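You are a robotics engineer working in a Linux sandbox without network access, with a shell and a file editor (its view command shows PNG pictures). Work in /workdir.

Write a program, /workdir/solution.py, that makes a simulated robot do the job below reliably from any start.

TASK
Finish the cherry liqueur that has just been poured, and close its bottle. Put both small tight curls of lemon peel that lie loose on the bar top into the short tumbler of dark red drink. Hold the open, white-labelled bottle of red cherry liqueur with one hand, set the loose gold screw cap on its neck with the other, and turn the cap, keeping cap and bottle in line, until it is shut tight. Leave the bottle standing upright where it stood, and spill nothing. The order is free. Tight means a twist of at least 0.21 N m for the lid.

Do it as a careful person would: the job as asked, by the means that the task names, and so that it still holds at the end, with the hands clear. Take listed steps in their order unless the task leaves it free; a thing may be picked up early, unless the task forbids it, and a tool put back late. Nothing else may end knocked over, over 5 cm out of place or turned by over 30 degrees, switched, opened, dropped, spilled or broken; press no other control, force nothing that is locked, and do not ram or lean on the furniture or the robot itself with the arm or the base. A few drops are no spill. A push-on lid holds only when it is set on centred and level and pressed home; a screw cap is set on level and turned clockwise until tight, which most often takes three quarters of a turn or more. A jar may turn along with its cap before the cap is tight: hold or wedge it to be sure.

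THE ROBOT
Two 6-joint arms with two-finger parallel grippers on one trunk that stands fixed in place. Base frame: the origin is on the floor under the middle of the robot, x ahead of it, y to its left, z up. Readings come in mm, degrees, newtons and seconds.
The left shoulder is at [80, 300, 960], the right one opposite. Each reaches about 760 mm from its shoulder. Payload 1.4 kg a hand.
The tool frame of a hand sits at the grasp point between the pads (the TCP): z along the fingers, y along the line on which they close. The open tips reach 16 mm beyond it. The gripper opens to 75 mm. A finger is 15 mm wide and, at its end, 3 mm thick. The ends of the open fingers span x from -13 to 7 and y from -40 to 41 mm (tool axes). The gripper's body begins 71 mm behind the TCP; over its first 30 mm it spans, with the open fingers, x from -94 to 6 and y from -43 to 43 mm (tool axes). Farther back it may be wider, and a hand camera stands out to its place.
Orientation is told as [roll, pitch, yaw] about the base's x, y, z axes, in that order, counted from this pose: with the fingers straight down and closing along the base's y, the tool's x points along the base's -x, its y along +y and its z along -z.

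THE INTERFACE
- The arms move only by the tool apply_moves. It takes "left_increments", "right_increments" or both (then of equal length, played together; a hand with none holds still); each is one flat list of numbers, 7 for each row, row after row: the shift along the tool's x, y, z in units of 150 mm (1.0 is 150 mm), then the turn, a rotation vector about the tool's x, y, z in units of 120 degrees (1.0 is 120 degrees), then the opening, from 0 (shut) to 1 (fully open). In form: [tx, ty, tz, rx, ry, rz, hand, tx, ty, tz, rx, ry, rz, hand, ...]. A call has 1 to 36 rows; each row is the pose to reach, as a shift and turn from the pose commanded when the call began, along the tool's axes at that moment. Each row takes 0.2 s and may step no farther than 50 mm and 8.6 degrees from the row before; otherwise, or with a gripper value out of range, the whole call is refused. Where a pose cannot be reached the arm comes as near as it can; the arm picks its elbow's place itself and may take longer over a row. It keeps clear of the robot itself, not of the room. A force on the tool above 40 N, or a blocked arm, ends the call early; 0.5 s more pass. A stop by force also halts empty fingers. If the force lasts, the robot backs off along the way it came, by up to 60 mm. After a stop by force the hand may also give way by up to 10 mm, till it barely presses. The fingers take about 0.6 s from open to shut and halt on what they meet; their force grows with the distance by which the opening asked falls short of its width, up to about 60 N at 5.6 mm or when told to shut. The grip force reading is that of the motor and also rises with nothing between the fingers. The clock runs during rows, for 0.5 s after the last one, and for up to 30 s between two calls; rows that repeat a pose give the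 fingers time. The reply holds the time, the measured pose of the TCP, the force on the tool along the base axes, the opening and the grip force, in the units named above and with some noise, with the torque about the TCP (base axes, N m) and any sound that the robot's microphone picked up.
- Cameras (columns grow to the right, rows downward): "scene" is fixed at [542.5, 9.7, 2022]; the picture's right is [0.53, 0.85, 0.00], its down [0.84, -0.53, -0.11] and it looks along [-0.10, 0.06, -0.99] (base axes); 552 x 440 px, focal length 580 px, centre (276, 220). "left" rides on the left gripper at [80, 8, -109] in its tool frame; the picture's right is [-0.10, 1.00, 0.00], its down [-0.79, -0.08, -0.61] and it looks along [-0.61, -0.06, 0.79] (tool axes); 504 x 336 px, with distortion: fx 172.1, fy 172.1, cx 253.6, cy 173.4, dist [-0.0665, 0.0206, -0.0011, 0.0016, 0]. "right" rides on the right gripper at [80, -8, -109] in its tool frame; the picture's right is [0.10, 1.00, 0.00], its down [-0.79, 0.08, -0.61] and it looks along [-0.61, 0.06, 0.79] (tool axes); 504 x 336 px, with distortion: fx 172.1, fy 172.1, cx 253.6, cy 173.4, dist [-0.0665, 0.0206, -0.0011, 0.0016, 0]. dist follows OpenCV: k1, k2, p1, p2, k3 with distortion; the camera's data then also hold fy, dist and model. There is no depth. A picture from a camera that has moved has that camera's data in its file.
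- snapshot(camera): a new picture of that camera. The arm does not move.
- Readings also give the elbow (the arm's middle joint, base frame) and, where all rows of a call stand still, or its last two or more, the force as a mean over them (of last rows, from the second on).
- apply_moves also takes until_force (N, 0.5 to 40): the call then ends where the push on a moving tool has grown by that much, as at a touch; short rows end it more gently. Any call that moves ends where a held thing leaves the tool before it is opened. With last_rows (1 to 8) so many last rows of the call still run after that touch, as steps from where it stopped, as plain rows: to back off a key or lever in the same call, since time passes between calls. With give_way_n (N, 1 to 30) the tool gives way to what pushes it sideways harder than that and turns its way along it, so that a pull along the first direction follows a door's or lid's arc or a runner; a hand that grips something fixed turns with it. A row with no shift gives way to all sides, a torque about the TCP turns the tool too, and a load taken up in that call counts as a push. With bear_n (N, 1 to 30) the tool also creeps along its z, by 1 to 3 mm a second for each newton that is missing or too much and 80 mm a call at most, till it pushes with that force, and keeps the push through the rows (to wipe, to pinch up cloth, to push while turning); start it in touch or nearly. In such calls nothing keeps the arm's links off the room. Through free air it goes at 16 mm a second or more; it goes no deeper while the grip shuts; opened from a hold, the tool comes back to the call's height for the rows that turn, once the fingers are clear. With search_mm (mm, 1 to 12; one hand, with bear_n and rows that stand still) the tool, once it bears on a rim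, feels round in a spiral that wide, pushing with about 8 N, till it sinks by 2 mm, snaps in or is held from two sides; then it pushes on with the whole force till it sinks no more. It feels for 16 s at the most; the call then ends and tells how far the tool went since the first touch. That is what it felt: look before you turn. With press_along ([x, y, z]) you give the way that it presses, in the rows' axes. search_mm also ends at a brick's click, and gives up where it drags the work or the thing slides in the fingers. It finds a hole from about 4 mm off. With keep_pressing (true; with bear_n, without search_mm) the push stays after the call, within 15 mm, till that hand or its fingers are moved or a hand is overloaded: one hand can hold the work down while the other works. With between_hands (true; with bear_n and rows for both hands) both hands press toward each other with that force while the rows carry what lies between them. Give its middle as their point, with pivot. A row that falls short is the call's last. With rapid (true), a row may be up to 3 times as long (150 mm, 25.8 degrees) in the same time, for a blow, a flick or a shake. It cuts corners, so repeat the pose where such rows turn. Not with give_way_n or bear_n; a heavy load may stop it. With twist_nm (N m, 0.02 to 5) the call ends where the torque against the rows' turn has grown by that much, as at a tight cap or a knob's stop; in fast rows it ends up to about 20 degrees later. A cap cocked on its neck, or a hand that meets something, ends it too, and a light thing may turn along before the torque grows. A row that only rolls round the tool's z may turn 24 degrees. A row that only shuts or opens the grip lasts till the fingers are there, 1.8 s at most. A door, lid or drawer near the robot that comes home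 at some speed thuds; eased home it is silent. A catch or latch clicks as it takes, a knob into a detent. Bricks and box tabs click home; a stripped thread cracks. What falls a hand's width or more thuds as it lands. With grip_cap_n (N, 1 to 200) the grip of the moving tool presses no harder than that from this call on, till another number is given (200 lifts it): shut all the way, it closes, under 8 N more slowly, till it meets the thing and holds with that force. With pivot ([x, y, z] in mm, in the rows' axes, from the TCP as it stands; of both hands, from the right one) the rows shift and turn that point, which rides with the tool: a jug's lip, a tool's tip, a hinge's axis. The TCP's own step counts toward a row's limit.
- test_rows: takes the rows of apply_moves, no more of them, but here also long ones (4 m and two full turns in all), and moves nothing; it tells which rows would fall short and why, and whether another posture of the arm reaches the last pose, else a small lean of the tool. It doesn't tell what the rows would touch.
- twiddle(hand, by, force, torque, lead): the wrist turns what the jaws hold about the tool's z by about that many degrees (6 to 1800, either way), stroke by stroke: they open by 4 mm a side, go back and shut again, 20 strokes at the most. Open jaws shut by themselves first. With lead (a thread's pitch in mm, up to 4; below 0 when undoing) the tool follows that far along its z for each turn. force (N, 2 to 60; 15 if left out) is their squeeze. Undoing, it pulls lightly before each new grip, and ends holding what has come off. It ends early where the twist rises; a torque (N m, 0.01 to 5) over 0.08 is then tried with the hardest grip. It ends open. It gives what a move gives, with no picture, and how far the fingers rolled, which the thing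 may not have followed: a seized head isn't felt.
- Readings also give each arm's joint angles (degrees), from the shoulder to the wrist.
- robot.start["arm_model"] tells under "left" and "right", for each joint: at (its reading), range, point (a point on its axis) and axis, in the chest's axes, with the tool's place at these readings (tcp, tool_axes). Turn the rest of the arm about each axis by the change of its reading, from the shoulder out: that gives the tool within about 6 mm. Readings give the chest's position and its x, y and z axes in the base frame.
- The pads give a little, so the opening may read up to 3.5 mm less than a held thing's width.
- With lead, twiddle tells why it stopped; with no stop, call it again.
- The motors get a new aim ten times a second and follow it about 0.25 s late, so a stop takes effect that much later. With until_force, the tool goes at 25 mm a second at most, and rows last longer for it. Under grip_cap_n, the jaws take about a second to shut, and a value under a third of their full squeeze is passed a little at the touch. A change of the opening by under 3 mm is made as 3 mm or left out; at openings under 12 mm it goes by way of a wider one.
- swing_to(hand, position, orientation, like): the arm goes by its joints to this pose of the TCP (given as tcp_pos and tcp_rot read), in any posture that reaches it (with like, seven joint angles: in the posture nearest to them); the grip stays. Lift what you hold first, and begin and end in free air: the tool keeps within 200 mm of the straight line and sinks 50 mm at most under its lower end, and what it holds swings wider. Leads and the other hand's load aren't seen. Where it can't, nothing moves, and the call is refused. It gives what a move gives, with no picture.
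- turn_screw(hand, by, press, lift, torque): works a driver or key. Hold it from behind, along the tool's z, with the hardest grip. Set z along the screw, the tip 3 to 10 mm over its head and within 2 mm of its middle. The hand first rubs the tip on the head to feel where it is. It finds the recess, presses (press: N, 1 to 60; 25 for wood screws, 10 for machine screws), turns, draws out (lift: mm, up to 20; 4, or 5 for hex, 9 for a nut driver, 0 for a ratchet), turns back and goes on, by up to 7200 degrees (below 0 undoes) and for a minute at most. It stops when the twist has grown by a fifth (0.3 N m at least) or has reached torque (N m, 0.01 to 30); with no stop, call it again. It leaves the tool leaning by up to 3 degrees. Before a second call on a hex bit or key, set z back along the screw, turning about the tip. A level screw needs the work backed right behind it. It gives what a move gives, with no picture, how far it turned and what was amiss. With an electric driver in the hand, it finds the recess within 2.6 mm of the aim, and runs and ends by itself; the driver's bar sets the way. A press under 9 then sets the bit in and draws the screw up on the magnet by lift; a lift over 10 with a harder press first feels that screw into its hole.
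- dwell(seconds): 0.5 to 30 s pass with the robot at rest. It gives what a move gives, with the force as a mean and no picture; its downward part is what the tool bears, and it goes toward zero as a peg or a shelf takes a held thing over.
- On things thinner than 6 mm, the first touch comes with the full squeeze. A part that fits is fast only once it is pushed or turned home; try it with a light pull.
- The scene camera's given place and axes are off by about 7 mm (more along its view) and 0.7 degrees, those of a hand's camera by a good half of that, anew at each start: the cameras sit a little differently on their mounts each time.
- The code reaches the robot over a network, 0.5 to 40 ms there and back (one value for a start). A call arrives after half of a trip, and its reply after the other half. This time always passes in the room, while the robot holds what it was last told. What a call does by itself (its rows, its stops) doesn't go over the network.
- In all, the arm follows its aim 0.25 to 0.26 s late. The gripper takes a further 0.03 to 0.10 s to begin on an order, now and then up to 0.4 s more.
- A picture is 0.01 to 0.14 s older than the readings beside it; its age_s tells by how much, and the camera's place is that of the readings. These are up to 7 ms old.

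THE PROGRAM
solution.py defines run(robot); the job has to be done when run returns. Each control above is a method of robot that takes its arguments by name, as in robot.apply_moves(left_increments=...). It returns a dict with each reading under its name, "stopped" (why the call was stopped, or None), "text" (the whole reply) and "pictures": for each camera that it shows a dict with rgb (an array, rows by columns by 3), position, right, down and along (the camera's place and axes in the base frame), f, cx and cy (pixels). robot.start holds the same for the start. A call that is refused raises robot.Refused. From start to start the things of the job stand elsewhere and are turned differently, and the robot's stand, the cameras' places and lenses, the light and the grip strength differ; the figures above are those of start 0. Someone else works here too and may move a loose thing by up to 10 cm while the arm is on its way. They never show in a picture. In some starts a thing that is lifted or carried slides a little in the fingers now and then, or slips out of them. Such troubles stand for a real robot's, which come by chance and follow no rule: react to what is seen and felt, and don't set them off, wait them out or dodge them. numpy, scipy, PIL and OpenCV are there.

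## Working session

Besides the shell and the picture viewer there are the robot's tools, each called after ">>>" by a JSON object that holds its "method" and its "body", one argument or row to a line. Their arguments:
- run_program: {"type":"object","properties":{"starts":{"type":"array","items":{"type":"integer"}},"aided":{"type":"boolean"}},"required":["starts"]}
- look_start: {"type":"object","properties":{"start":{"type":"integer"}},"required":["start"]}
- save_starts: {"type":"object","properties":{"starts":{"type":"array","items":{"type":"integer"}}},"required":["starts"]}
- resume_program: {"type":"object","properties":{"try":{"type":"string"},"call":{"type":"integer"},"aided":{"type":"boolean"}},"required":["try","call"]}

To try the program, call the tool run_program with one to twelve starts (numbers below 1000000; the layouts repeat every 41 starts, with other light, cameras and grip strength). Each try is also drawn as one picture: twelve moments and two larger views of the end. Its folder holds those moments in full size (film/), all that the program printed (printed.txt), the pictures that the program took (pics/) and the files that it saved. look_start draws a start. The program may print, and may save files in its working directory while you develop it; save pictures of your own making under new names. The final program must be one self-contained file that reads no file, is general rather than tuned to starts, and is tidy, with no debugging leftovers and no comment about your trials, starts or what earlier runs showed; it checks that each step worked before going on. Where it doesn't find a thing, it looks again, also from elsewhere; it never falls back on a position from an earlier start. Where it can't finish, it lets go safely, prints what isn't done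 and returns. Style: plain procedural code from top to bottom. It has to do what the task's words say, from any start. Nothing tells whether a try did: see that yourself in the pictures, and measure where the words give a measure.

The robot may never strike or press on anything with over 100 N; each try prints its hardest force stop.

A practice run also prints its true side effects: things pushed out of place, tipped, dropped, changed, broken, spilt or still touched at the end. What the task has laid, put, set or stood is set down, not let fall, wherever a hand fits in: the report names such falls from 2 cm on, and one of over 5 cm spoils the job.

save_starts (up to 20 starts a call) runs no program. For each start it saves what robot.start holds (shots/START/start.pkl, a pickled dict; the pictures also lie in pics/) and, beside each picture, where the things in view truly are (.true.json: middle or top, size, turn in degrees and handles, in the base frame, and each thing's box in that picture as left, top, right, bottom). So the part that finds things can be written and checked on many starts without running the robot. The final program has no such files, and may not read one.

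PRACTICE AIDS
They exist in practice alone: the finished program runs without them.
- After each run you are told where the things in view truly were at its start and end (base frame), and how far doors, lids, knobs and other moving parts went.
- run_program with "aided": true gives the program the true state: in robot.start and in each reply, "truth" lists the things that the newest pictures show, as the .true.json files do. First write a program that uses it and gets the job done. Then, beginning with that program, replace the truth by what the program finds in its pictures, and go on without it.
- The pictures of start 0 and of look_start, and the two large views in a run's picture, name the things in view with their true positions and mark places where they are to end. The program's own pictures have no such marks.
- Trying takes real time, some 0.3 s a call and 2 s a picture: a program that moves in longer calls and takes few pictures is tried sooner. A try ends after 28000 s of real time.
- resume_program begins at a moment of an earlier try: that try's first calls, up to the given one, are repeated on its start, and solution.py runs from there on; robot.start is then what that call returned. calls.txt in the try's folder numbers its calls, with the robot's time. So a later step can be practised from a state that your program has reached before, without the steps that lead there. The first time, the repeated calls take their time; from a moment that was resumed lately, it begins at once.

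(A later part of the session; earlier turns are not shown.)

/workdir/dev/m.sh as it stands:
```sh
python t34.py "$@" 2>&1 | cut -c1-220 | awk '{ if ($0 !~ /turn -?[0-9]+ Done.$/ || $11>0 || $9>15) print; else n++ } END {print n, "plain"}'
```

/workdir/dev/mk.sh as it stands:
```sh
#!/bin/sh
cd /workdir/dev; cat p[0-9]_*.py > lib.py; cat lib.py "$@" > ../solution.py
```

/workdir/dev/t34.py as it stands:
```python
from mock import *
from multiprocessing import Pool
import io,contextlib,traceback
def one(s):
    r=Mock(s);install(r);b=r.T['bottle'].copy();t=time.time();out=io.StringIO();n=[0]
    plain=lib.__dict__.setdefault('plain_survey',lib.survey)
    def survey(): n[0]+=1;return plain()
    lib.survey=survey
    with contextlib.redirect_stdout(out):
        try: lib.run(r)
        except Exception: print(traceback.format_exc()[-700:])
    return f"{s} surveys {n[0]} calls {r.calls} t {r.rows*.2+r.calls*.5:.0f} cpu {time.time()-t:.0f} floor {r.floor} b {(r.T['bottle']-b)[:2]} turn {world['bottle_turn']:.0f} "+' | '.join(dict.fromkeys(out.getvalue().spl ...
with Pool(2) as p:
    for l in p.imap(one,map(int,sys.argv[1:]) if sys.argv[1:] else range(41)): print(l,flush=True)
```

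>>> {"method": "run_program", "body": {
  "starts": [101,142,183,224],
  "aided": true
}}

```text
start 101: the program ran to its end; ended at 192 s after 91 calls; force stops 0; side effects: none; picture: runs/042_start101/film.png
truly, at the start (base frame, mm): lemon twist middle [789.0, -206.0, 928.0], turned 117.0 degrees; tumbler middle [722.0, -109.0, 966.0], turned -163.0 degrees; lemon twist middle [623.0, -186.0, 928.0], turned 25.0 degrees; liqueur bottle middle [615.0, 36.0, 1046.0], turned 105.0 degrees; lid middle [650.0, 200.0, 931.0], turned 90.0 degrees; middle bar drawer middle [703.0, -250.0, 771.0], slid to 0.0 (shut 0.0, open 320.0); left bar drawer middle [703.0, 440.0, 771.0], slid to 0.0 (shut 0.0, open 320.0)
truly, at the end (base frame, mm): lemon twist middle [668.0, -195.0, 928.0], turned 100.0 degrees; tumbler middle [722.0, -109.0, 966.0], turned -163.0 degrees; lemon twist middle [623.0, -186.0, 928.0], turned 25.0 degrees; liqueur bottle middle [615.0, 36.0, 1046.0], turned 105.0 degrees; middle bar drawer middle [703.0, -250.0, 771.0], slid to 0.0 (shut 0.0, open 320.0); gin bottle middle [930.0, -295.0, 1072.0], turned 60.0 degrees; honey syrup bottle middle [902.0, -392.0, 1014.0], turned 77.0 degrees; lemon juice bottle stopper middle [871.0, -420.0, 1029.0], turned to -157.3 degrees (shut 0.0, open 180.0); lid middle [650.0, 200.0, 931.0], turned 90.0 degrees; lemon juice bottle middle [870.0, -456.0, 1014.0], turned 100.0 degrees; gin bottle cap middle [930.0, -295.0, 1218.0], turned 60.0 degrees; left bar drawer middle [703.0, 440.0, 771.0], slid to 0.0 (shut 0.0, open 320.0); cocktail glass middle [1094.0, -144.0, 979.0], turned 90.0 degrees
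truly, parts that move: middle bar drawer slides from 0 (shut) to 320 (open) mm: 0 at the start, 0 to 0 on the way, 0 at the end; left bar drawer slides from 0 (shut) to 320 (open) mm: 0 at the start, 0 to 0 on the way, 0 at the end; lemon juice bottle lever turns from 0 (shut) to 135 (open) degrees: 24.3 at the start, 24.3 to 24.3 on the way, 24.3 at the end; lemon juice bottle stopper turns from 0 (shut) to 180 (open) degrees: -157.3 at the start, -157.3 to -157.3 on the way, -157.3 at the end; lemon juice bottle bail turns from 0 (shut) to 170 (open) degrees: 168.1 at the start, 168.1 to 168.1 on the way, 168.1 at the end; honey syrup bottle stopper turns from 0 (shut) to 180 (open) degrees: -63.8 at the start, -63.8 to -63.8 on the way, -63.8 at the end
true [ 789. -206.  928.  117.  166.] d 740 err [-4.2 -2.1] 115.0
   rolled 16 [ 3. 60. 47.  9. 86. 74.]
true [ 783. -203.  928.  117.  179.] d 735 err [-4.7 -1.5] 115.0
   rolled 21 [ 3. 56. 55.  4. 86. 73.]
true [ 770. -198.  928.  111.  179.] d 722 err [-4.4 -0.9] 115.0
   rolled 25 [ 4. 53. 59.  7. 86. 73.]
true [ 744. -196.  928.  109.  178.] d 697 err [-2.3 -3.1] 110.0
   rolled 25 [ 4. 46. 71.  1. 86. 73.]
true [ 728. -191.  928.  104.  176.] d 682 err [-1.9 -4.2] 100.0
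   rolled 25 [ 4. 43. 78. -2. 86. 73.]
true [ 700. -191.  928.  102.   39.] d 654 err [-0.2  2.3] 90.0
   rolled 25 [ 5. 37. 87. -6. 86. 73.]
true [ 668. -195.  928.  100.  169.] d 622 err [-0.1 -4.9] 105.0

start 142: the program ran to its end; ended at 201 s after 97 calls; force stops 0; side effects: none; picture: runs/042_start142/film.png
truly, at the start (base frame, mm): lemon twist middle [789.0, -206.0, 928.0], turned 117.0 degrees; tumbler middle [722.0, -109.0, 966.0], turned -163.0 degrees; lemon twist middle [623.0, -186.0, 928.0], turned 25.0 degrees; liqueur bottle middle [615.0, 36.0, 1046.0], turned 105.0 degrees; lid middle [650.0, 200.0, 931.0], turned 90.0 degrees; middle bar drawer middle [703.0, -250.0, 771.0], slid to 0.0 (shut 0.0, open 320.0); left bar drawer middle [703.0, 440.0, 771.0], slid to 0.0 (shut 0.0, open 320.0)
truly, at the end (base frame, mm): lemon twist middle [691.0, -181.0, 928.0], turned 110.0 degrees; tumbler middle [722.0, -109.0, 966.0], turned -163.0 degrees; lemon twist middle [623.0, -186.0, 928.0], turned 25.0 degrees; liqueur bottle middle [615.0, 36.0, 1046.0], turned 105.0 degrees; middle bar drawer middle [703.0, -250.0, 771.0], slid to 0.0 (shut 0.0, open 320.0); gin bottle middle [930.0, -295.0, 1072.0], turned 60.0 degrees; honey syrup bottle middle [902.0, -392.0, 1014.0], turned 77.0 degrees; lemon juice bottle stopper middle [871.0, -420.0, 1029.0], turned to -157.3 degrees (shut 0.0, open 180.0); lemon juice bottle middle [870.0, -456.0, 1014.0], turned 100.0 degrees; lid middle [650.0, 200.0, 931.0], turned 90.0 degrees; gin bottle cap middle [930.0, -295.0, 1218.0], turned 60.0 degrees; cocktail glass middle [1094.0, -144.0, 979.0], turned 90.0 degrees; left bar drawer middle [703.0, 440.0, 771.0], slid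 to 0.0 (shut 0.0, open 320.0)
truly, parts that move: middle bar drawer slides from 0 (shut) to 320 (open) mm: 0 at the start, 0 to 0 on the way, 0 at the end; left bar drawer slides from 0 (shut) to 320 (open) mm: 0 at the start, 0 to 0 on the way, 0 at the end; empty swing-top bottle lever turns from 0 (shut) to 135 (open) degrees: -0 at the start, -0 to -0 on the way, -0 at the end; empty swing-top bottle stopper turns from 0 (shut) to 180 (open) degrees: 0 at the start, 0 to 0 on the way, 0 at the end; empty swing-top bottle bail turns from 0 (shut) to 170 (open) degrees: -0 at the start, -0 to -0 on the way, -0 at the end; lemon juice bottle lever turns from 0 (shut) to 135 (open) degrees: 24.3 at the start, 24.3 to 24.3 on the way, 24.3 at the end; lemon juice bottle stopper turns from 0 (shut) to 180 (open) degrees: -157.3 at the start, -157.3 to -157.3 on the way, -157.3 at the end; lemon juice bottle bail turns from 0 (shut) to 170 (open) degrees: 168.1 at the start, 168.1 to 168.1 on the way, 168.1 at the end
true [ 789. -206.  928.  117.  166.] d 740 err [-3.9 -2.6] 115.0
   rolled 16 [ 3. 60. 48.  9. 86. 74.]
true [ 775. -204.  928.  113.  164.] d 726 err [-4.3  0.2] 115.0
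   rolled 22 [ 3. 55. 54. 10. 86. 73.]
true [ 767. -199.  928.  107.  162.] d 719 err [-3.1 -1.1] 110.0
   rolled 25 [ 4. 52. 60.  6. 86. 73.]
true [ 752. -197.  928.  107.  179.] d 704 err [-2.9 -3.1] 105.0
   rolled 25 [ 4. 48. 68.  2. 86. 73.]
true [ 741. -190.  928.  109.  173.] d 695 err [-3.9 -2.3] 110.0
   rolled 25 [ 4. 45. 72.  1. 86. 73.]
true [ 728. -181.  928.  113.  179.] d 683 err [-2.7 -2.6] 115.0
   rolled 25 [ 5. 43. 77. -1. 86. 73.]
true [ 717. -176.  928.  107.  179.] d 673 err [-2.  -2.7] 105.0
   rolled 25 [ 2. 44. 74.  2. 74. 67.]
true [ 691. -181.  928.  110.    7.] d 647 err [ 2.6 -8.2] 125.0

start 183: the program ran to its end; ended at 175 s after 89 calls; force stops 0; side effects: none; picture: runs/042_start183/film.png
truly, at the start (base frame, mm): lemon twist middle [789.0, -206.0, 928.0], turned 117.0 degrees; tumbler middle [722.0, -109.0, 966.0], turned -163.0 degrees; lemon twist middle [623.0, -185.0, 928.0], turned 25.0 degrees; liqueur bottle middle [615.0, 36.0, 1046.0], turned 105.0 degrees; lid middle [650.0, 200.0, 931.0], turned 90.0 degrees; middle bar drawer middle [703.0, -250.0, 771.0], slid to 0.0 (shut 0.0, open 320.0); left bar drawer middle [703.0, 440.0, 771.0], slid to 0.0 (shut 0.0, open 320.0)
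truly, at the end (base frame, mm): lemon twist middle [678.0, -196.0, 928.0], turned 108.0 degrees; tumbler middle [722.0, -109.0, 966.0], turned -163.0 degrees; lemon twist middle [623.0, -185.0, 928.0], turned 25.0 degrees; liqueur bottle middle [615.0, 36.0, 1046.0], turned 105.0 degrees; middle bar drawer middle [703.0, -250.0, 771.0], slid to 0.0 (shut 0.0, open 320.0); gin bottle middle [930.0, -295.0, 1072.0], turned 60.0 degrees; lemon juice bottle stopper middle [871.0, -420.0, 1029.0], turned to -157.3 degrees (shut 0.0, open 180.0); honey syrup bottle middle [902.0, -392.0, 1014.0], turned 77.0 degrees; lemon juice bottle bail middle [871.0, -433.0, 1047.0], turned to 168.1 degrees (shut 0.0, open 170.0); lemon juice bottle middle [870.0, -456.0, 1014.0], turned 100.0 degrees; lid middle [650.0, 200.0, 931.0], turned 90.0 degrees; gin bottle cap middle [930.0, -295.0, 1218.0], turned 60.0 degrees; cocktail glass middle [1094.0, -144.0, 979.0], turned 90.0 degrees; left bar drawer middle [703.0, 440.0, 771.0], slid to 0.0 (shut 0.0, open 320.0)
truly, parts that move: middle bar drawer slides from 0 (shut) to 320 (open) mm: 0 at the start, 0 to 0 on the way, 0 at the end; left bar drawer slides from 0 (shut) to 320 (open) mm: 0 at the start, 0 to 0 on the way, 0 at the end; lemon juice bottle stopper turns from 0 (shut) to 180 (open) degrees: -157.3 at the start, -157.3 to -157.3 on the way, -157.3 at the end; lemon juice bottle bail turns from 0 (shut) to 170 (open) degrees: 168.1 at the start, 168.1 to 168.1 on the way, 168.1 at the end; lemon juice bottle lever turns from 0 (shut) to 135 (open) degrees: 24.3 at the start, 24.3 to 24.3 on the way, 24.3 at the end; honey syrup bottle stopper turns from 0 (shut) to 180 (open) degrees: -63.8 at the start, -63.8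 to -63.8 on the way, -63.8 at the end
true [ 789. -206.  928.  117.  166.] d 740 err [-6.8  1.1] 120.0
   rolled 16 [ 3. 59. 50.  7. 86. 73.]
true [ 783. -200.  928.  117.  176.] d 735 err [-6.3  0.1] 115.0
   rolled 21 [ 3. 56. 56.  3. 86. 74.]
true [ 773. -192.  928.  117.  171.] d 726 err [-7.6 -0.2] 115.0
   rolled 25 [ 4. 54. 56. 10. 86. 73.]
true [ 749. -190.  928.  114.  179.] d 703 err [-4.9 -0.1] 110.0
   rolled 25 [ 4. 47. 68.  3. 86. 73.]
true [ 738. -185.  928.  106.  179.] d 693 err [-3.7 -2.1] 110.0
   rolled 25 [ 5. 45. 73.  0. 86. 73.]
true [ 709. -190.  928.  104.   23.] d 663 err [ 1.4 -6.1] 140.0
   rolled 25 [ 4. 39. 83. -4. 86. 73.]
true [ 678. -196.  928.  108.  171.] d 632 err [-4.2 -0.3] 110.0

start 224: the program ran to its end; ended at 210 s after 99 calls; force stops 0; side effects: none; picture: runs/042_start224/film.png
truly, at the start (base frame, mm): lemon twist middle [789.0, -206.0, 928.0], turned 117.0 degrees; tumbler middle [722.0, -109.0, 966.0], turned -163.0 degrees; lemon twist middle [623.0, -186.0, 928.0], turned 25.0 degrees; liqueur bottle middle [615.0, 36.0, 1046.0], turned 105.0 degrees; lid middle [650.0, 200.0, 931.0], turned 90.0 degrees; middle bar drawer middle [703.0, -250.0, 771.0], slid to 0.0 (shut 0.0, open 320.0); left bar drawer middle [703.0, 440.0, 771.0], slid to 0.0 (shut 0.0, open 320.0)
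truly, at the end (base frame, mm): lemon twist middle [679.0, -186.0, 928.0], turned 106.0 degrees; tumbler middle [722.0, -109.0, 966.0], turned -163.0 degrees; lemon twist middle [623.0, -186.0, 928.0], turned 25.0 degrees; liqueur bottle middle [615.0, 36.0, 1046.0], turned 105.0 degrees; middle bar drawer middle [703.0, -250.0, 771.0], slid to 0.0 (shut 0.0, open 320.0); gin bottle middle [930.0, -295.0, 1072.0], turned 60.0 degrees; lemon juice bottle stopper middle [871.0, -420.0, 1029.0], turned to -157.3 degrees (shut 0.0, open 180.0); honey syrup bottle middle [902.0, -392.0, 1014.0], turned 77.0 degrees; lid middle [650.0, 200.0, 931.0], turned 90.0 degrees; lemon juice bottle middle [870.0, -456.0, 1014.0], turned 100.0 degrees; gin bottle cap middle [930.0, -295.0, 1218.0], turned 60.0 degrees; left bar drawer middle [703.0, 440.0, 771.0], slid to 0.0 (shut 0.0, open 320.0)
truly, parts that move: middle bar drawer slides from 0 (shut) to 320 (open) mm: 0 at the start, 0 to 0 on the way, 0 at the end; left bar drawer slides from 0 (shut) to 320 (open) mm: 0 at the start, 0 to 0 on the way, 0 at the end; empty swing-top bottle lever turns from 0 (shut) to 135 (open) degrees: -0 at the start, -0 to -0 on the way, -0 at the end; empty swing-top bottle stopper turns from 0 (shut) to 180 (open) degrees: 0 at the start, 0 to 0 on the way, 0 at the end; empty swing-top bottle bail turns from 0 (shut) to 170 (open) degrees: -0 at the start, -0 to -0 on the way, -0 at the end; lemon juice bottle stopper turns from 0 (shut) to 180 (open) degrees: -157.3 at the start, -157.3 to -157.3 on the way, -157.3 at the end; lemon juice bottle lever turns from 0 (shut) to 135 (open) degrees: 24.3 at the start, 24.3 to 24.3 on the way, 24.3 at the end; lemon juice bottle bail turns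 from 0 (shut) to 170 (open) degrees: 168.1 at the start, 168.1 to 168.1 on the way, 168.1 at the end
true [ 789. -206.  928.  117.  166.] d 740 err [-3.3 -0.8] 115.0
   rolled 14 [ 3. 61. 47.  8. 86. 73.]
true [ 785. -200.  928.  117.  178.] d 737 err [-3.2 -3. ] 115.0
   rolled 18 [ 3. 59. 51.  7. 86. 73.]
true [ 775. -193.  928.  115.  178.] d 728 err [-2.3 -2.3] 115.0
   rolled 21 [ 4. 55. 58.  2. 86. 74.]
true [ 767. -185.  928.  111.  179.] d 721 err [-2.5 -1.6] 110.0
   rolled 25 [ 5. 54. 58.  7. 86. 73.]
true [ 753. -179.  928.  111.  163.] d 709 err [-2.7 -1.5] 110.0
   rolled 25 [ 5. 49. 66.  3. 86. 73.]
true [ 725. -181.  928.  109.   39.] d 681 err [-1.1  4.6] 95.0
   rolled 25 [ 6. 43. 77. -1. 86. 73.]
true [ 693. -188.  928.  110.  178.] d 648 err [-0.3 -1.5] 110.0
   rolled 25 [ 5. 36. 89. -7. 86. 73.]
true [ 679. -186.  928.  106.  179.] d 635 err [ 0.3 -2.1] 110.0
```

```bash
cd /workdir/dev; sed -i '/trace(hand, rolled)/d' p8_act.py; sh mk.sh dbg.py; sh m.sh 0 6 13 30
```

```text
4 plain
```

>>> {"method": "run_program", "body": {
  "starts": [115,116,117,118,119,120,121,122,123,124,125,126]
}}

```text
start 115: the program ran to its end; ended at 600 s after 361 calls; force stops 0; side effects: none; picture: runs/043_start115/film.png
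truly, at the start (base frame, mm): lemon twist middle [490.0, -138.0, 928.0], turned -175.0 degrees; tumbler middle [572.0, -24.0, 966.0], turned 12.0 degrees; lemon twist middle [537.0, -205.0, 928.0], turned -87.0 degrees; liqueur bottle middle [684.0, -20.0, 1046.0], turned -75.0 degrees; lid middle [600.0, 150.0, 931.0], turned 90.0 degrees; middle bar drawer middle [653.0, -300.0, 771.0], slid to 0.0 (shut 0.0, open 320.0); left bar drawer middle [653.0, 390.0, 771.0], slid to 0.0 (shut 0.0, open 320.0); empty swing-top bottle middle [796.0, 395.0, 1014.0], turned -90.0 degrees
truly, at the end (base frame, mm): tumbler middle [572.0, -24.0, 966.0], turned 12.0 degrees; liqueur bottle middle [678.0, -20.0, 1046.0], turned -77.0 degrees; left bar drawer middle [653.0, 390.0, 771.0], slid to 0.0 (shut 0.0, open 320.0); middle bar drawer middle [653.0, -300.0, 771.0], slid to 0.0 (shut 0.0, open 320.0)
truly, parts that move: middle bar drawer slides from 0 (shut) to 320 (open) mm: 0 at the start, 0 to 0 on the way, 0 at the end; left bar drawer slides from 0 (shut) to 320 (open) mm: 0 at the start, 0 to 0 on the way, 0 at the end; empty swing-top bottle stopper turns from 0 (shut) to 180 (open) degrees: 0 at the start, 0 to 0 on the way, 0 at the end; empty swing-top bottle lever turns from 0 (shut) to 135 (open) degrees: -0 at the start, -0 to -0 on the way, -0 at the end; empty swing-top bottle bail turns from 0 (shut) to 170 (open) degrees: -0 at the start, -0 to -0 on the way, -0 at the end; lemon juice bottle stopper turns from 0 (shut) to 180 (open) degrees: -157.3 at the start, -157.3 to -157.3 on the way, -157.3 at the end
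Done.

start 116: the program ran to its end; ended at 617 s after 356 calls; force stops 0; side effects: none; picture: runs/043_start116/film.png
truly, at the start (base frame, mm): lemon twist middle [438.0, -310.0, 928.0], turned 52.0 degrees; tumbler middle [572.0, -269.0, 966.0], turned -83.0 degrees; liqueur bottle middle [648.0, -126.0, 1046.0], turned -93.0 degrees; left bar drawer middle [553.0, 190.0, 771.0], slid to 0.0 (shut 0.0, open 320.0); lid middle [500.0, -50.0, 931.0], turned 90.0 degrees; middle bar drawer middle [553.0, -500.0, 771.0], slid to 0.0 (shut 0.0, open 320.0); honey jar middle [745.0, 359.0, 968.0], turned -90.0 degrees
truly, at the end (base frame, mm): tumbler middle [572.0, -269.0, 966.0], turned -83.0 degrees; liqueur bottle middle [644.0, -126.0, 1046.0], turned -96.0 degrees; middle bar drawer middle [553.0, -500.0, 771.0], slid to 0.0 (shut 0.0, open 320.0)
truly, parts that move: left bar drawer slides from 0 (shut) to 320 (open) mm: 0 at the start, 0 to 0 on the way, 0 at the end; middle bar drawer slides from 0 (shut) to 320 (open) mm: 0 at the start, 0 to 0 on the way, 0 at the end; empty swing-top bottle stopper turns from 0 (shut) to 180 (open) degrees: 0 at the start, 0 to 0 on the way, 0 at the end; empty swing-top bottle lever turns from 0 (shut) to 135 (open) degrees: -0 at the start, -0 to -0 on the way, -0 at the end; empty swing-top bottle bail turns from 0 (shut) to 170 (open) degrees: -0 at the start, -0 to -0 on the way, -0 at the end; lemon juice bottle stopper turns from 0 (shut) to 180 (open) degrees: -157.3 at the start, -157.3 to -157.3 on the way, -157.3 at the end; honey syrup bottle lever turns from 0 (shut) to 135 (open) degrees: 25 at the start, 25 to 25 on the way, 25 at the end; honey syrup bottle bail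 turns from 0 (shut) to 170 (open) degrees: 160.2 at the start, 160.2 to 160.2 on the way, 160.2 at the end
Done.

start 117: the program ran to its end; ended at 508 s after 294 calls; force stops 0; side effects: none; picture: runs/043_start117/film.png
truly, at the start (base frame, mm): lemon twist middle [553.0, -243.0, 928.0], turned 8.0 degrees; tumbler middle [644.0, -28.0, 966.0], turned 34.0 degrees; lemon twist middle [528.0, -83.0, 928.0], turned 76.0 degrees; liqueur bottle middle [543.0, 116.0, 1046.0], turned 89.0 degrees; lid middle [600.0, 250.0, 931.0], turned 90.0 degrees; middle bar drawer middle [653.0, -200.0, 771.0], slid to 0.0 (shut 0.0, open 320.0); left bar drawer middle [653.0, 490.0, 771.0], slid to 0.0 (shut 0.0, open 320.0)
truly, at the end (base frame, mm): tumbler middle [644.0, -28.0, 966.0], turned 34.0 degrees; liqueur bottle middle [543.0, 116.0, 1046.0], turned 91.0 degrees; lid middle [543.0, 116.0, 1165.0], turned 167.0 degrees; left bar drawer middle [653.0, 490.0, 771.0], slid to 0.0 (shut 0.0, open 320.0)
truly, parts that move: middle bar drawer slides from 0 (shut) to 320 (open) mm: 0 at the start, 0 to 0 on the way, 0 at the end; left bar drawer slides from 0 (shut) to 320 (open) mm: 0 at the start, 0 to 0 on the way, 0 at the end; lemon juice bottle stopper turns from 0 (shut) to 180 (open) degrees: -157.3 at the start, -157.3 to -157.3 on the way, -157.3 at the end; lemon juice bottle bail turns from 0 (shut) to 170 (open) degrees: 168.1 at the start, 168.1 to 168.1 on the way, 168.1 at the end; lemon juice bottle lever turns from 0 (shut) to 135 (open) degrees: 24.3 at the start, 24.3 to 24.3 on the way, 24.3 at the end; honey syrup bottle stopper turns from 0 (shut) to 180 (open) degrees: -63.8 at the start, -63.8 to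 -63.8 on the way, -63.8 at the end; empty swing-top bottle stopper turns from 0 (shut) to 180 (open) degrees: 0 at the start, 0 to 0 on the way, 0 at the end; empty swing-top bottle lever turns from 0 (shut) to 135 (open) degrees: -0 at the start, -0 to -0 on the way, -0 at the end
Done.

start 118: the program ran to its end; ended at 638 s after 367 calls; force stops 0; side effects: none; picture: runs/043_start118/film.png
truly, at the start (base frame, mm): lemon twist middle [510.0, -158.0, 928.0], turned -122.0 degrees; tumbler middle [682.0, -20.0, 966.0], turned -20.0 degrees; lemon twist middle [527.0, 42.0, 928.0], turned 152.0 degrees; liqueur bottle middle [743.0, 165.0, 1046.0], turned 29.0 degrees; lid middle [600.0, 300.0, 931.0], turned 90.0 degrees; middle bar drawer middle [653.0, -150.0, 771.0], slid to 0.0 (shut 0.0, open 320.0); left bar drawer middle [653.0, 540.0, 771.0], slid to 0.0 (shut 0.0, open 320.0); lemon juice bottle middle [820.0, -356.0, 1014.0], turned 100.0 degrees
truly, at the end (base frame, mm): tumbler middle [682.0, -20.0, 966.0], turned -20.0 degrees; liqueur bottle middle [740.0, 165.0, 1046.0], turned 29.0 degrees
truly, parts that move: middle bar drawer slides from 0 (shut) to 320 (open) mm: 0 at the start, 0 to 0 on the way, 0 at the end; left bar drawer slides from 0 (shut) to 320 (open) mm: 0 at the start, 0 to 0 on the way, 0 at the end; lemon juice bottle stopper turns from 0 (shut) to 180 (open) degrees: -157.3 at the start, -157.3 to -157.3 on the way, -157.3 at the end; lemon juice bottle bail turns from 0 (shut) to 170 (open) degrees: 168.1 at the start, 168.1 to 168.1 on the way, 168.1 at the end; lemon juice bottle lever turns from 0 (shut) to 135 (open) degrees: 24.3 at the start, 24.3 to 24.3 on the way, 24.3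 at the end; honey syrup bottle lever turns from 0 (shut) to 135 (open) degrees: 25 at the start, 25 to 25 on the way, 25 at the end; honey syrup bottle bail turns from 0 (shut) to 170 (open) degrees: 160.2 at the start, 160.2 to 160.2 on the way, 160.2 at the end; empty swing-top bottle lever turns from 0 (shut) to 135 (open) degrees: -0 at the start, -0 to -0 on the way, -0 at the end
Done.

start 119: the program ran to its end; ended at 466 s after 273 calls; force stops 0; side effects: none; picture: runs/043_start119/film.png
truly, at the start (base frame, mm): lemon twist middle [531.0, -229.0, 928.0], turned -112.0 degrees; tumbler middle [645.0, -79.0, 966.0], turned 128.0 degrees; lemon twist middle [552.0, 45.0, 928.0], turned 93.0 degrees; liqueur bottle middle [557.0, 160.0, 1046.0], turned 10.0 degrees; lid middle [600.0, 250.0, 931.0], turned 90.0 degrees; middle bar drawer middle [653.0, -200.0, 771.0], slid to 0.0 (shut 0.0, open 320.0); left bar drawer middle [653.0, 490.0, 771.0], slid to 0.0 (shut 0.0, open 320.0); lemon juice bottle middle [820.0, -406.0, 1014.0], turned 100.0 degrees
truly, at the end (base frame, mm): tumbler middle [645.0, -79.0, 966.0], turned 128.0 degrees; lemon twist middle [625.0, -89.0, 940.0], turned 120.0 degrees; liqueur bottle middle [557.0, 160.0, 1046.0], turned 7.0 degrees; lid middle [557.0, 160.0, 1165.0], turned 174.0 degrees; left bar drawer middle [653.0, 490.0, 771.0], slid to 0.0 (shut 0.0, open 320.0)
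truly, parts that move: middle bar drawer slides from 0 (shut) to 320 (open) mm: 0 at the start, 0 to 0 on the way, 0 at the end; left bar drawer slides from 0 (shut) to 320 (open) mm: 0 at the start, 0 to 0 on the way, 0 at the end; lemon juice bottle stopper turns from 0 (shut) to 180 (open) degrees: -157.3 at the start, -157.3 to -157.3 on the way, -157.3 at the end; lemon juice bottle lever turns from 0 (shut) to 135 (open) degrees: 24.3 at the start, 24.3 to 24.3 on the way, 24.3 at the end; lemon juice bottle bail turns from 0 (shut) to 170 (open) degrees: 168.1 at the start, 168.1 to 168.1 on the way, 168.1 at the end; honey syrup bottle stopper turns from 0 (shut) to 180 (open) degrees: -63.8 at the start, -63.8 to -63.8 on the way, -63.8 at the end; honey syrup bottle lever turns from 0 (shut) to 135 (open) degrees: 25 at the start, 25 to 25 on the way, 25 at the end; honey syrup bottle bail turns from 0 (shut) to 170 (open) degrees: 160.2 at the start, 160.2 to 160.2 on the way, 160.2 at the end
Done.

start 120: the program ran to its end; ended at 668 s after 363 calls; force stops 0; side effects: none; picture: runs/043_start120/film.png
truly, at the start (base frame, mm): lemon twist middle [688.0, -224.0, 928.0], turned 133.0 degrees; tumbler middle [662.0, -12.0, 966.0], turned -109.0 degrees; lemon twist middle [516.0, 18.0, 928.0], turned 0.0 degrees; liqueur bottle middle [585.0, 137.0, 1046.0], turned -178.0 degrees; lid middle [600.0, 250.0, 931.0], turned 90.0 degrees; middle bar drawer middle [653.0, -200.0, 771.0], slid to 0.0 (shut 0.0, open 320.0); left bar drawer middle [653.0, 490.0, 771.0], slid to 0.0 (shut 0.0, open 320.0)
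truly, at the end (base frame, mm): lemon twist middle [643.0, -5.0, 940.0], turned -82.0 degrees; tumbler middle [662.0, -12.0, 966.0], turned -109.0 degrees; liqueur bottle middle [584.0, 138.0, 1046.0], turned -179.0 degrees; lid middle [584.0, 138.0, 1165.0], turned 153.0 degrees
truly, parts that move: middle bar drawer slides from 0 (shut) to 320 (open) mm: 0 at the start, 0 to 0 on the way, 0 at the end; left bar drawer slides from 0 (shut) to 320 (open) mm: 0 at the start, 0 to 0 on the way, 0 at the end; lemon juice bottle stopper turns from 0 (shut) to 180 (open) degrees: -157.3 at the start, -157.3 to -157.3 on the way, -157.3 at the end; honey syrup bottle lever turns from 0 (shut) to 135 (open) degrees: 25 at the start, 25 to 25 on the way, 25 at the end; lemon juice bottle bail turns from 0 (shut) to 170 (open) degrees: 168.1 at the start, 168.1 to 168.1 on the way, 168.1 at the end; lemon juice bottle lever turns from 0 (shut) to 135 (open) degrees: 24.3 at the start, 24.3 to 24.3 on the way, 24.3 at the end; honey syrup bottle stopper turns from 0 (shut) to 180 (open) degrees: -63.8 at the start, -63.8 to -63.8 on the way, -63.8 at the end; honey syrup bottle bail turns from 0 (shut) to 170 (open) degrees: 160.2 at the start, 160.2 to 160.2 on the way, 160.2 at the end
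Trouble: the cap did not find the neck
Done.

start 121: the program ran to its end; ended at 575 s after 320 calls; force stops 0; side effects: none; picture: runs/043_start121/film.png
truly, at the start (base frame, mm): lemon twist middle [442.0, -139.0, 928.0], turned -141.0 degrees; tumbler middle [675.0, -130.0, 966.0], turned 67.0 degrees; lemon twist middle [430.0, -42.0, 928.0], turned 115.0 degrees; liqueur bottle middle [518.0, -34.0, 1046.0], turned -131.0 degrees; lid middle [500.0, 150.0, 931.0], turned 90.0 degrees; middle bar drawer middle [553.0, -300.0, 771.0], slid to 0.0 (shut 0.0, open 320.0); left bar drawer middle [553.0, 390.0, 771.0], slid to 0.0 (shut 0.0, open 320.0)
truly, at the end (base frame, mm): tumbler middle [675.0, -130.0, 966.0], turned 67.0 degrees; liqueur bottle middle [518.0, -34.0, 1046.0], turned -131.0 degrees; left bar drawer middle [553.0, 390.0, 771.0], slid to 0.0 (shut 0.0, open 320.0); middle bar drawer middle [553.0, -300.0, 771.0], slid to 0.0 (shut 0.0, open 320.0); lid middle [518.0, -34.0, 1165.0], turned 167.0 degrees
truly, parts that move: middle bar drawer slides from 0 (shut) to 320 (open) mm: 0 at the start, 0 to 0 on the way, 0 at the end; left bar drawer slides from 0 (shut) to 320 (open) mm: 0 at the start, 0 to 0 on the way, 0 at the end; lemon juice bottle stopper turns from 0 (shut) to 180 (open) degrees: -157.3 at the start, -157.3 to -157.3 on the way, -157.3 at the end; lemon juice bottle bail turns from 0 (shut) to 170 (open) degrees: 168.1 at the start, 168.1 to 168.1 on the way, 168.1 at the end; lemon juice bottle lever turns from 0 (shut) to 135 (open) degrees: 24.3 at the start, 24.3 to 24.3 on the way, 24.3 at the end; empty swing-top bottle lever turns from 0 (shut) to 135 (open) degrees: -0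 at the start, -0 to -0 on the way, -0 at the end; empty swing-top bottle bail turns from 0 (shut) to 170 (open) degrees: -0 at the start, -0 to -0 on the way, -0 at the end; empty swing-top bottle stopper turns from 0 (shut) to 180 (open) degrees: 0 at the start, 0 to 0 on the way, 0 at the end
Trouble: the curl 2 slipped out of the fingers
Done.

start 122: the program ran to its end; ended at 458 s after 273 calls; force stops 0; side effects: none; picture: runs/043_start122/film.png
truly, at the start (base frame, mm): lemon twist middle [594.0, -211.0, 928.0], turned 140.0 degrees; tumbler middle [637.0, -29.0, 966.0], turned -2.0 degrees; lemon twist middle [564.0, -60.0, 928.0], turned 47.0 degrees; liqueur bottle middle [600.0, 186.0, 1046.0], turned -84.0 degrees; lid middle [650.0, 300.0, 931.0], turned 90.0 degrees; middle bar drawer middle [703.0, -150.0, 771.0], slid to 0.0 (shut 0.0, open 320.0); left bar drawer middle [703.0, 540.0, 771.0], slid to 0.0 (shut 0.0, open 320.0)
truly, at the end (base frame, mm): tumbler middle [637.0, -29.0, 966.0], turned -1.0 degrees; liqueur bottle middle [596.0, 186.0, 1046.0], turned -94.0 degrees; lid middle [596.0, 186.0, 1165.0], turned 164.0 degrees
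truly, parts that move: middle bar drawer slides from 0 (shut) to 320 (open) mm: 0 at the start, 0 to 0 on the way, 0 at the end; left bar drawer slides from 0 (shut) to 320 (open) mm: 0 at the start, 0 to 0 on the way, 0 at the end; lemon juice bottle lever turns from 0 (shut) to 135 (open) degrees: 24.3 at the start, 24.3 to 24.3 on the way, 24.3 at the end; lemon juice bottle bail turns from 0 (shut) to 170 (open) degrees: 168.1 at the start, 168.1 to 168.1 on the way, 168.1 at the end; lemon juice bottle stopper turns from 0 (shut) to 180 (open) degrees: -157.3 at the start, -157.3 to -157.3 on the way, -157.3 at the end; honey syrup bottle stopper turns from 0 (shut) to 180 (open) degrees: -63.8 at the start, -63.8 to -63.8 on the way, -63.8 at the end; honey syrup bottle lever turns from 0 (shut) to 135 (open) degrees: 25 at the start, 25 to 25 on the way, 25 at the end; honey syrup bottle bail turns from 0 (shut) to 170 (open) degrees: 160.2 at the start, 160.2 to 160.2 on the way, 160.2 at the end
Done.

start 123: the program ran to its end; ended at 504 s after 291 calls; force stops 0; side effects: none; picture: runs/043_start123/film.png
truly, at the start (base frame, mm): lemon twist middle [514.0, -29.0, 928.0], turned -52.0 degrees; tumbler middle [639.0, -68.0, 966.0], turned 12.0 degrees; lemon twist middle [450.0, 137.0, 928.0], turned -115.0 degrees; liqueur bottle middle [554.0, 59.0, 1046.0], turned 72.0 degrees; lid middle [500.0, 250.0, 931.0], turned 90.0 degrees; middle bar drawer middle [553.0, -200.0, 771.0], slid to 0.0 (shut 0.0, open 320.0); left bar drawer middle [553.0, 490.0, 771.0], slid to 0.0 (shut 0.0, open 320.0); lemon juice bottle middle [720.0, -406.0, 1014.0], turned 100.0 degrees
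truly, at the end (base frame, mm): tumbler middle [639.0, -68.0, 966.0], turned 13.0 degrees; lemon twist middle [628.0, -49.0, 940.0], turned -155.0 degrees; liqueur bottle middle [557.0, 64.0, 1046.0], turned 60.0 degrees; left bar drawer middle [553.0, 490.0, 771.0], slid to 0.0 (shut 0.0, open 320.0)
truly, parts that move: middle bar drawer slides from 0 (shut) to 320 (open) mm: 0 at the start, 0 to 0 on the way, 0 at the end; left bar drawer slides from 0 (shut) to 320 (open) mm: 0 at the start, 0 to 0 on the way, 0 at the end; lemon juice bottle stopper turns from 0 (shut) to 180 (open) degrees: -157.3 at the start, -157.3 to -157.3 on the way, -157.3 at the end; lemon juice bottle lever turns from 0 (shut) to 135 (open) degrees: 24.3 at the start, 24.3 to 24.3 on the way, 24.3 at the end; lemon juice bottle bail turns from 0 (shut) to 170 (open) degrees: 168.1 at the start, 168.1 to 168.1 on the way, 168.1 at the end; empty swing-top bottle lever turns from 0 (shut) to 135 (open) degrees: -0 at the start, -0 to -0 on the way, -0 at the end; empty swing-top bottle stopper turns from 0 (shut) to 180 (open) degrees: 0 at the start, 0 to 0 on the way, 0 at the end; honey syrup bottle lever turns from 0 (shut) to 135 (open) degrees: 25 at the start, 25 to 25 on the way, 25 at the end
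Done.

start 124: the program ran to its end; ended at 661 s after 387 calls; force stops 0; side effects: none; picture: runs/043_start124/film.png
truly, at the start (base frame, mm): lemon twist middle [571.0, -168.0, 928.0], turned -95.0 degrees; tumbler middle [740.0, -7.0, 966.0], turned 16.0 degrees; lemon twist middle [541.0, -76.0, 928.0], turned -40.0 degrees; liqueur bottle middle [668.0, 123.0, 1046.0], turned -35.0 degrees; lid middle [600.0, 300.0, 931.0], turned 90.0 degrees; middle bar drawer middle [653.0, -150.0, 771.0], slid to 0.0 (shut 0.0, open 320.0); left bar drawer middle [653.0, 540.0, 771.0], slid to 0.0 (shut 0.0, open 320.0); lemon juice bottle middle [820.0, -356.0, 1014.0], turned 100.0 degrees; lemon juice bottle stopper middle [821.0, -320.0, 1029.0], turned to -157.3 degrees (shut 0.0, open 180.0)
truly, at the end (base frame, mm): tumbler middle [740.0, -7.0, 966.0], turned 16.0 degrees; liqueur bottle middle [664.0, 121.0, 1046.0], turned -35.0 degrees; lid middle [664.0, 121.0, 1165.0], turned 161.0 degrees
truly, parts that move: middle bar drawer slides from 0 (shut) to 320 (open) mm: 0 at the start, 0 to 0 on the way, 0 at the end; left bar drawer slides from 0 (shut) to 320 (open) mm: 0 at the start, 0 to 0 on the way, 0 at the end; lemon juice bottle stopper turns from 0 (shut) to 180 (open) degrees: -157.3 at the start, -157.3 to -157.3 on the way, -157.3 at the end; lemon juice bottle bail turns from 0 (shut) to 170 (open) degrees: 168.1 at the start, 168.1 to 168.1 on the way, 168.1 at the end; lemon juice bottle lever turns from 0 (shut) to 135 (open) degrees: 24.3 at the start, 24.3 to 24.3 on the way, 24.3 at the end; honey syrup bottle lever turns from 0 (shut) to 135 (open) degrees: 25 at the start, 25 to 25 on the way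, 25 at the end; honey syrup bottle stopper turns from 0 (shut) to 180 (open) degrees: -63.8 at the start, -63.8 to -63.8 on the way, -63.8 at the end; honey syrup bottle bail turns from 0 (shut) to 170 (open) degrees: 160.2 at the start, 160.2 to 160.2 on the way, 160.2 at the end
Done.

start 125: the program ran to its end; ended at 470 s after 274 calls; force stops 0; side effects: none; picture: runs/043_start125/film.png
truly, at the start (base frame, mm): lemon twist middle [595.0, -90.0, 928.0], turned 52.0 degrees; tumbler middle [676.0, 70.0, 966.0], turned -16.0 degrees; lemon twist middle [533.0, 0.0, 928.0], turned 50.0 degrees; liqueur bottle middle [519.0, 116.0, 1046.0], turned -9.0 degrees; lid middle [600.0, 300.0, 931.0], turned 90.0 degrees; middle bar drawer middle [653.0, -150.0, 771.0], slid to 0.0 (shut 0.0, open 320.0); left bar drawer middle [653.0, 540.0, 771.0], slid to 0.0 (shut 0.0, open 320.0); lemon juice bottle middle [820.0, -356.0, 1014.0], turned 100.0 degrees
truly, at the end (base frame, mm): lemon twist middle [674.0, 69.0, 946.0], turned 29.0 degrees; tumbler middle [676.0, 70.0, 966.0], turned -16.0 degrees; liqueur bottle middle [518.0, 117.0, 1046.0], turned -11.0 degrees; lid middle [518.0, 117.0, 1165.0], turned 164.0 degrees
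truly, parts that move: middle bar drawer slides from 0 (shut) to 320 (open) mm: 0 at the start, 0 to 0 on the way, 0 at the end; left bar drawer slides from 0 (shut) to 320 (open) mm: 0 at the start, 0 to 0 on the way, 0 at the end; lemon juice bottle stopper turns from 0 (shut) to 180 (open) degrees: -157.3 at the start, -157.3 to -157.3 on the way, -157.3 at the end; lemon juice bottle bail turns from 0 (shut) to 170 (open) degrees: 168.1 at the start, 168.1 to 168.1 on the way, 168.1 at the end; lemon juice bottle lever turns from 0 (shut) to 135 (open) degrees: 24.3 at the start, 24.3 to 24.3 on the way, 24.3 at the end; empty swing-top bottle stopper turns from 0 (shut) to 180 (open) degrees: 0 at the start, 0 to 0 on the way, 0 at the end; empty swing-top bottle lever turns from 0 (shut) to 135 (open) degrees: -0 at the start, -0 to -0 on the way, -0 at the end; empty swing-top bottle bail turns from 0 (shut) to 170 (open) degrees: -0 at the start, -0 to -0 on the way, -0 at the end
Done.

start 126: the program ran to its end; ended at 612 s after 369 calls; force stops 0; side effects: none; picture: runs/043_start126/film.png
truly, at the start (base frame, mm): lemon twist middle [613.0, -75.0, 928.0], turned -78.0 degrees; tumbler middle [757.0, -111.0, 966.0], turned -93.0 degrees; lemon twist middle [624.0, 25.0, 928.0], turned 52.0 degrees; liqueur bottle middle [747.0, 94.0, 1046.0], turned 125.0 degrees; lid middle [650.0, 200.0, 931.0], turned 90.0 degrees; middle bar drawer middle [703.0, -250.0, 771.0], slid to 0.0 (shut 0.0, open 320.0); left bar drawer middle [703.0, 440.0, 771.0], slid to 0.0 (shut 0.0, open 320.0)
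truly, at the end (base frame, mm): tumbler middle [757.0, -111.0, 966.0], turned -93.0 degrees; liqueur bottle middle [737.0, 95.0, 1046.0], turned 116.0 degrees; left bar drawer middle [703.0, 440.0, 771.0], slid to 0.0 (shut 0.0, open 320.0); middle bar drawer middle [703.0, -250.0, 771.0], slid to 0.0 (shut 0.0, open 320.0)
truly, parts that move: middle bar drawer slides from 0 (shut) to 320 (open) mm: 0 at the start, 0 to 0 on the way, 0 at the end; left bar drawer slides from 0 (shut) to 320 (open) mm: 0 at the start, 0 to 0 on the way, 0 at the end; lemon juice bottle stopper turns from 0 (shut) to 180 (open) degrees: -157.3 at the start, -157.3 to -157.3 on the way, -157.3 at the end; lemon juice bottle bail turns from 0 (shut) to 170 (open) degrees: 168.1 at the start, 168.1 to 168.1 on the way, 168.1 at the end; honey syrup bottle lever turns from 0 (shut) to 135 (open) degrees: 25 at the start, 25 to 25 on the way, 25 at the end; lemon juice bottle lever turns from 0 (shut) to 135 (open) degrees: 24.3 at the start, 24.3 to 24.3 on the way, 24.3 at the end; honey syrup bottle stopper turns from 0 (shut) to 180 (open) degrees: -63.8 at the start, -63.8 to -63.8 on the way, -63.8 at the end; honey syrup bottle bail turns from 0 (shut) to 170 (open) degrees: 160.2 at the start, 160.2 to 160.2 on the way, 160.2 at the end
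Done.
```

```bash
cd /workdir/dev; ls; wc -l p[0-9]_*.py; cat mk.sh d.sh
```

```text
all.pkl
cal.pkl
calv.pkl
cam.py
curls.pkl
d.sh
data.py
dbg.py
e1.py
e10.py
e11.py
e12.py
e13.py
e14.py
e15.py
e16.py
e17.py
e18.py
e19.py
e2.py
e3.py
e4.py
e5.py
e6.py
e7.py
e8.py
e9.py
ed.py
ends.pkl
fake.py
fing.pkl
fshift.pkl
kin.py
lib.py
logs.py
m.sh
mk.sh
mock.py
mont.py
mot.py
o1.txt
o2.txt
old
p1_base.py
p2_camera.py
p3_travel.py
p4_calib.py
p5_find.py
p6_plan.py
p7_look.py
p8_act.py
p9_cap.py
t1.py
t10.py
t11.py
t12.py
t13.py
t14.py
t15.py
t16.py
t17.py
t18.py
t19.py
t2.py
t20.py
t21.py
t22.py
t23.py
t24.py
t25.py
t26.py
t27.py
t28.py
t29.py
t3.py
t30.py
t31.py
t32.py
t33.py
t34.py
t35.py
t36.py
t37.py
t38.py
t39.py
t4.py
t40.py
t41.py
t42.py
t43.py
t44.py
t45.py
t46.py
t47.py
t48.py
t49.py
t5.py
t50.py
t51.py
t6.py
t7.py
t8.py
t9.py
ver.pkl
  388 p1_base.py
   72 p2_camera.py
  117 p3_travel.py
  122 p4_calib.py
  243 p5_find.py
  228 p6_plan.py
  112 p7_look.py
  252 p8_act.py
  155 p9_cap.py
 1689 total
#!/bin/sh
cd /workdir/dev; cat p[0-9]_*.py > lib.py; cat lib.py "$@" > ../solution.py
grep -v -E "turn|settle|survey$|near [a-z]|confirm|held [cb]|released|in tumbler|TRUTH cap .* 1012" ../runs/$1/detail.txt | cut -c1-${2:-170}
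```

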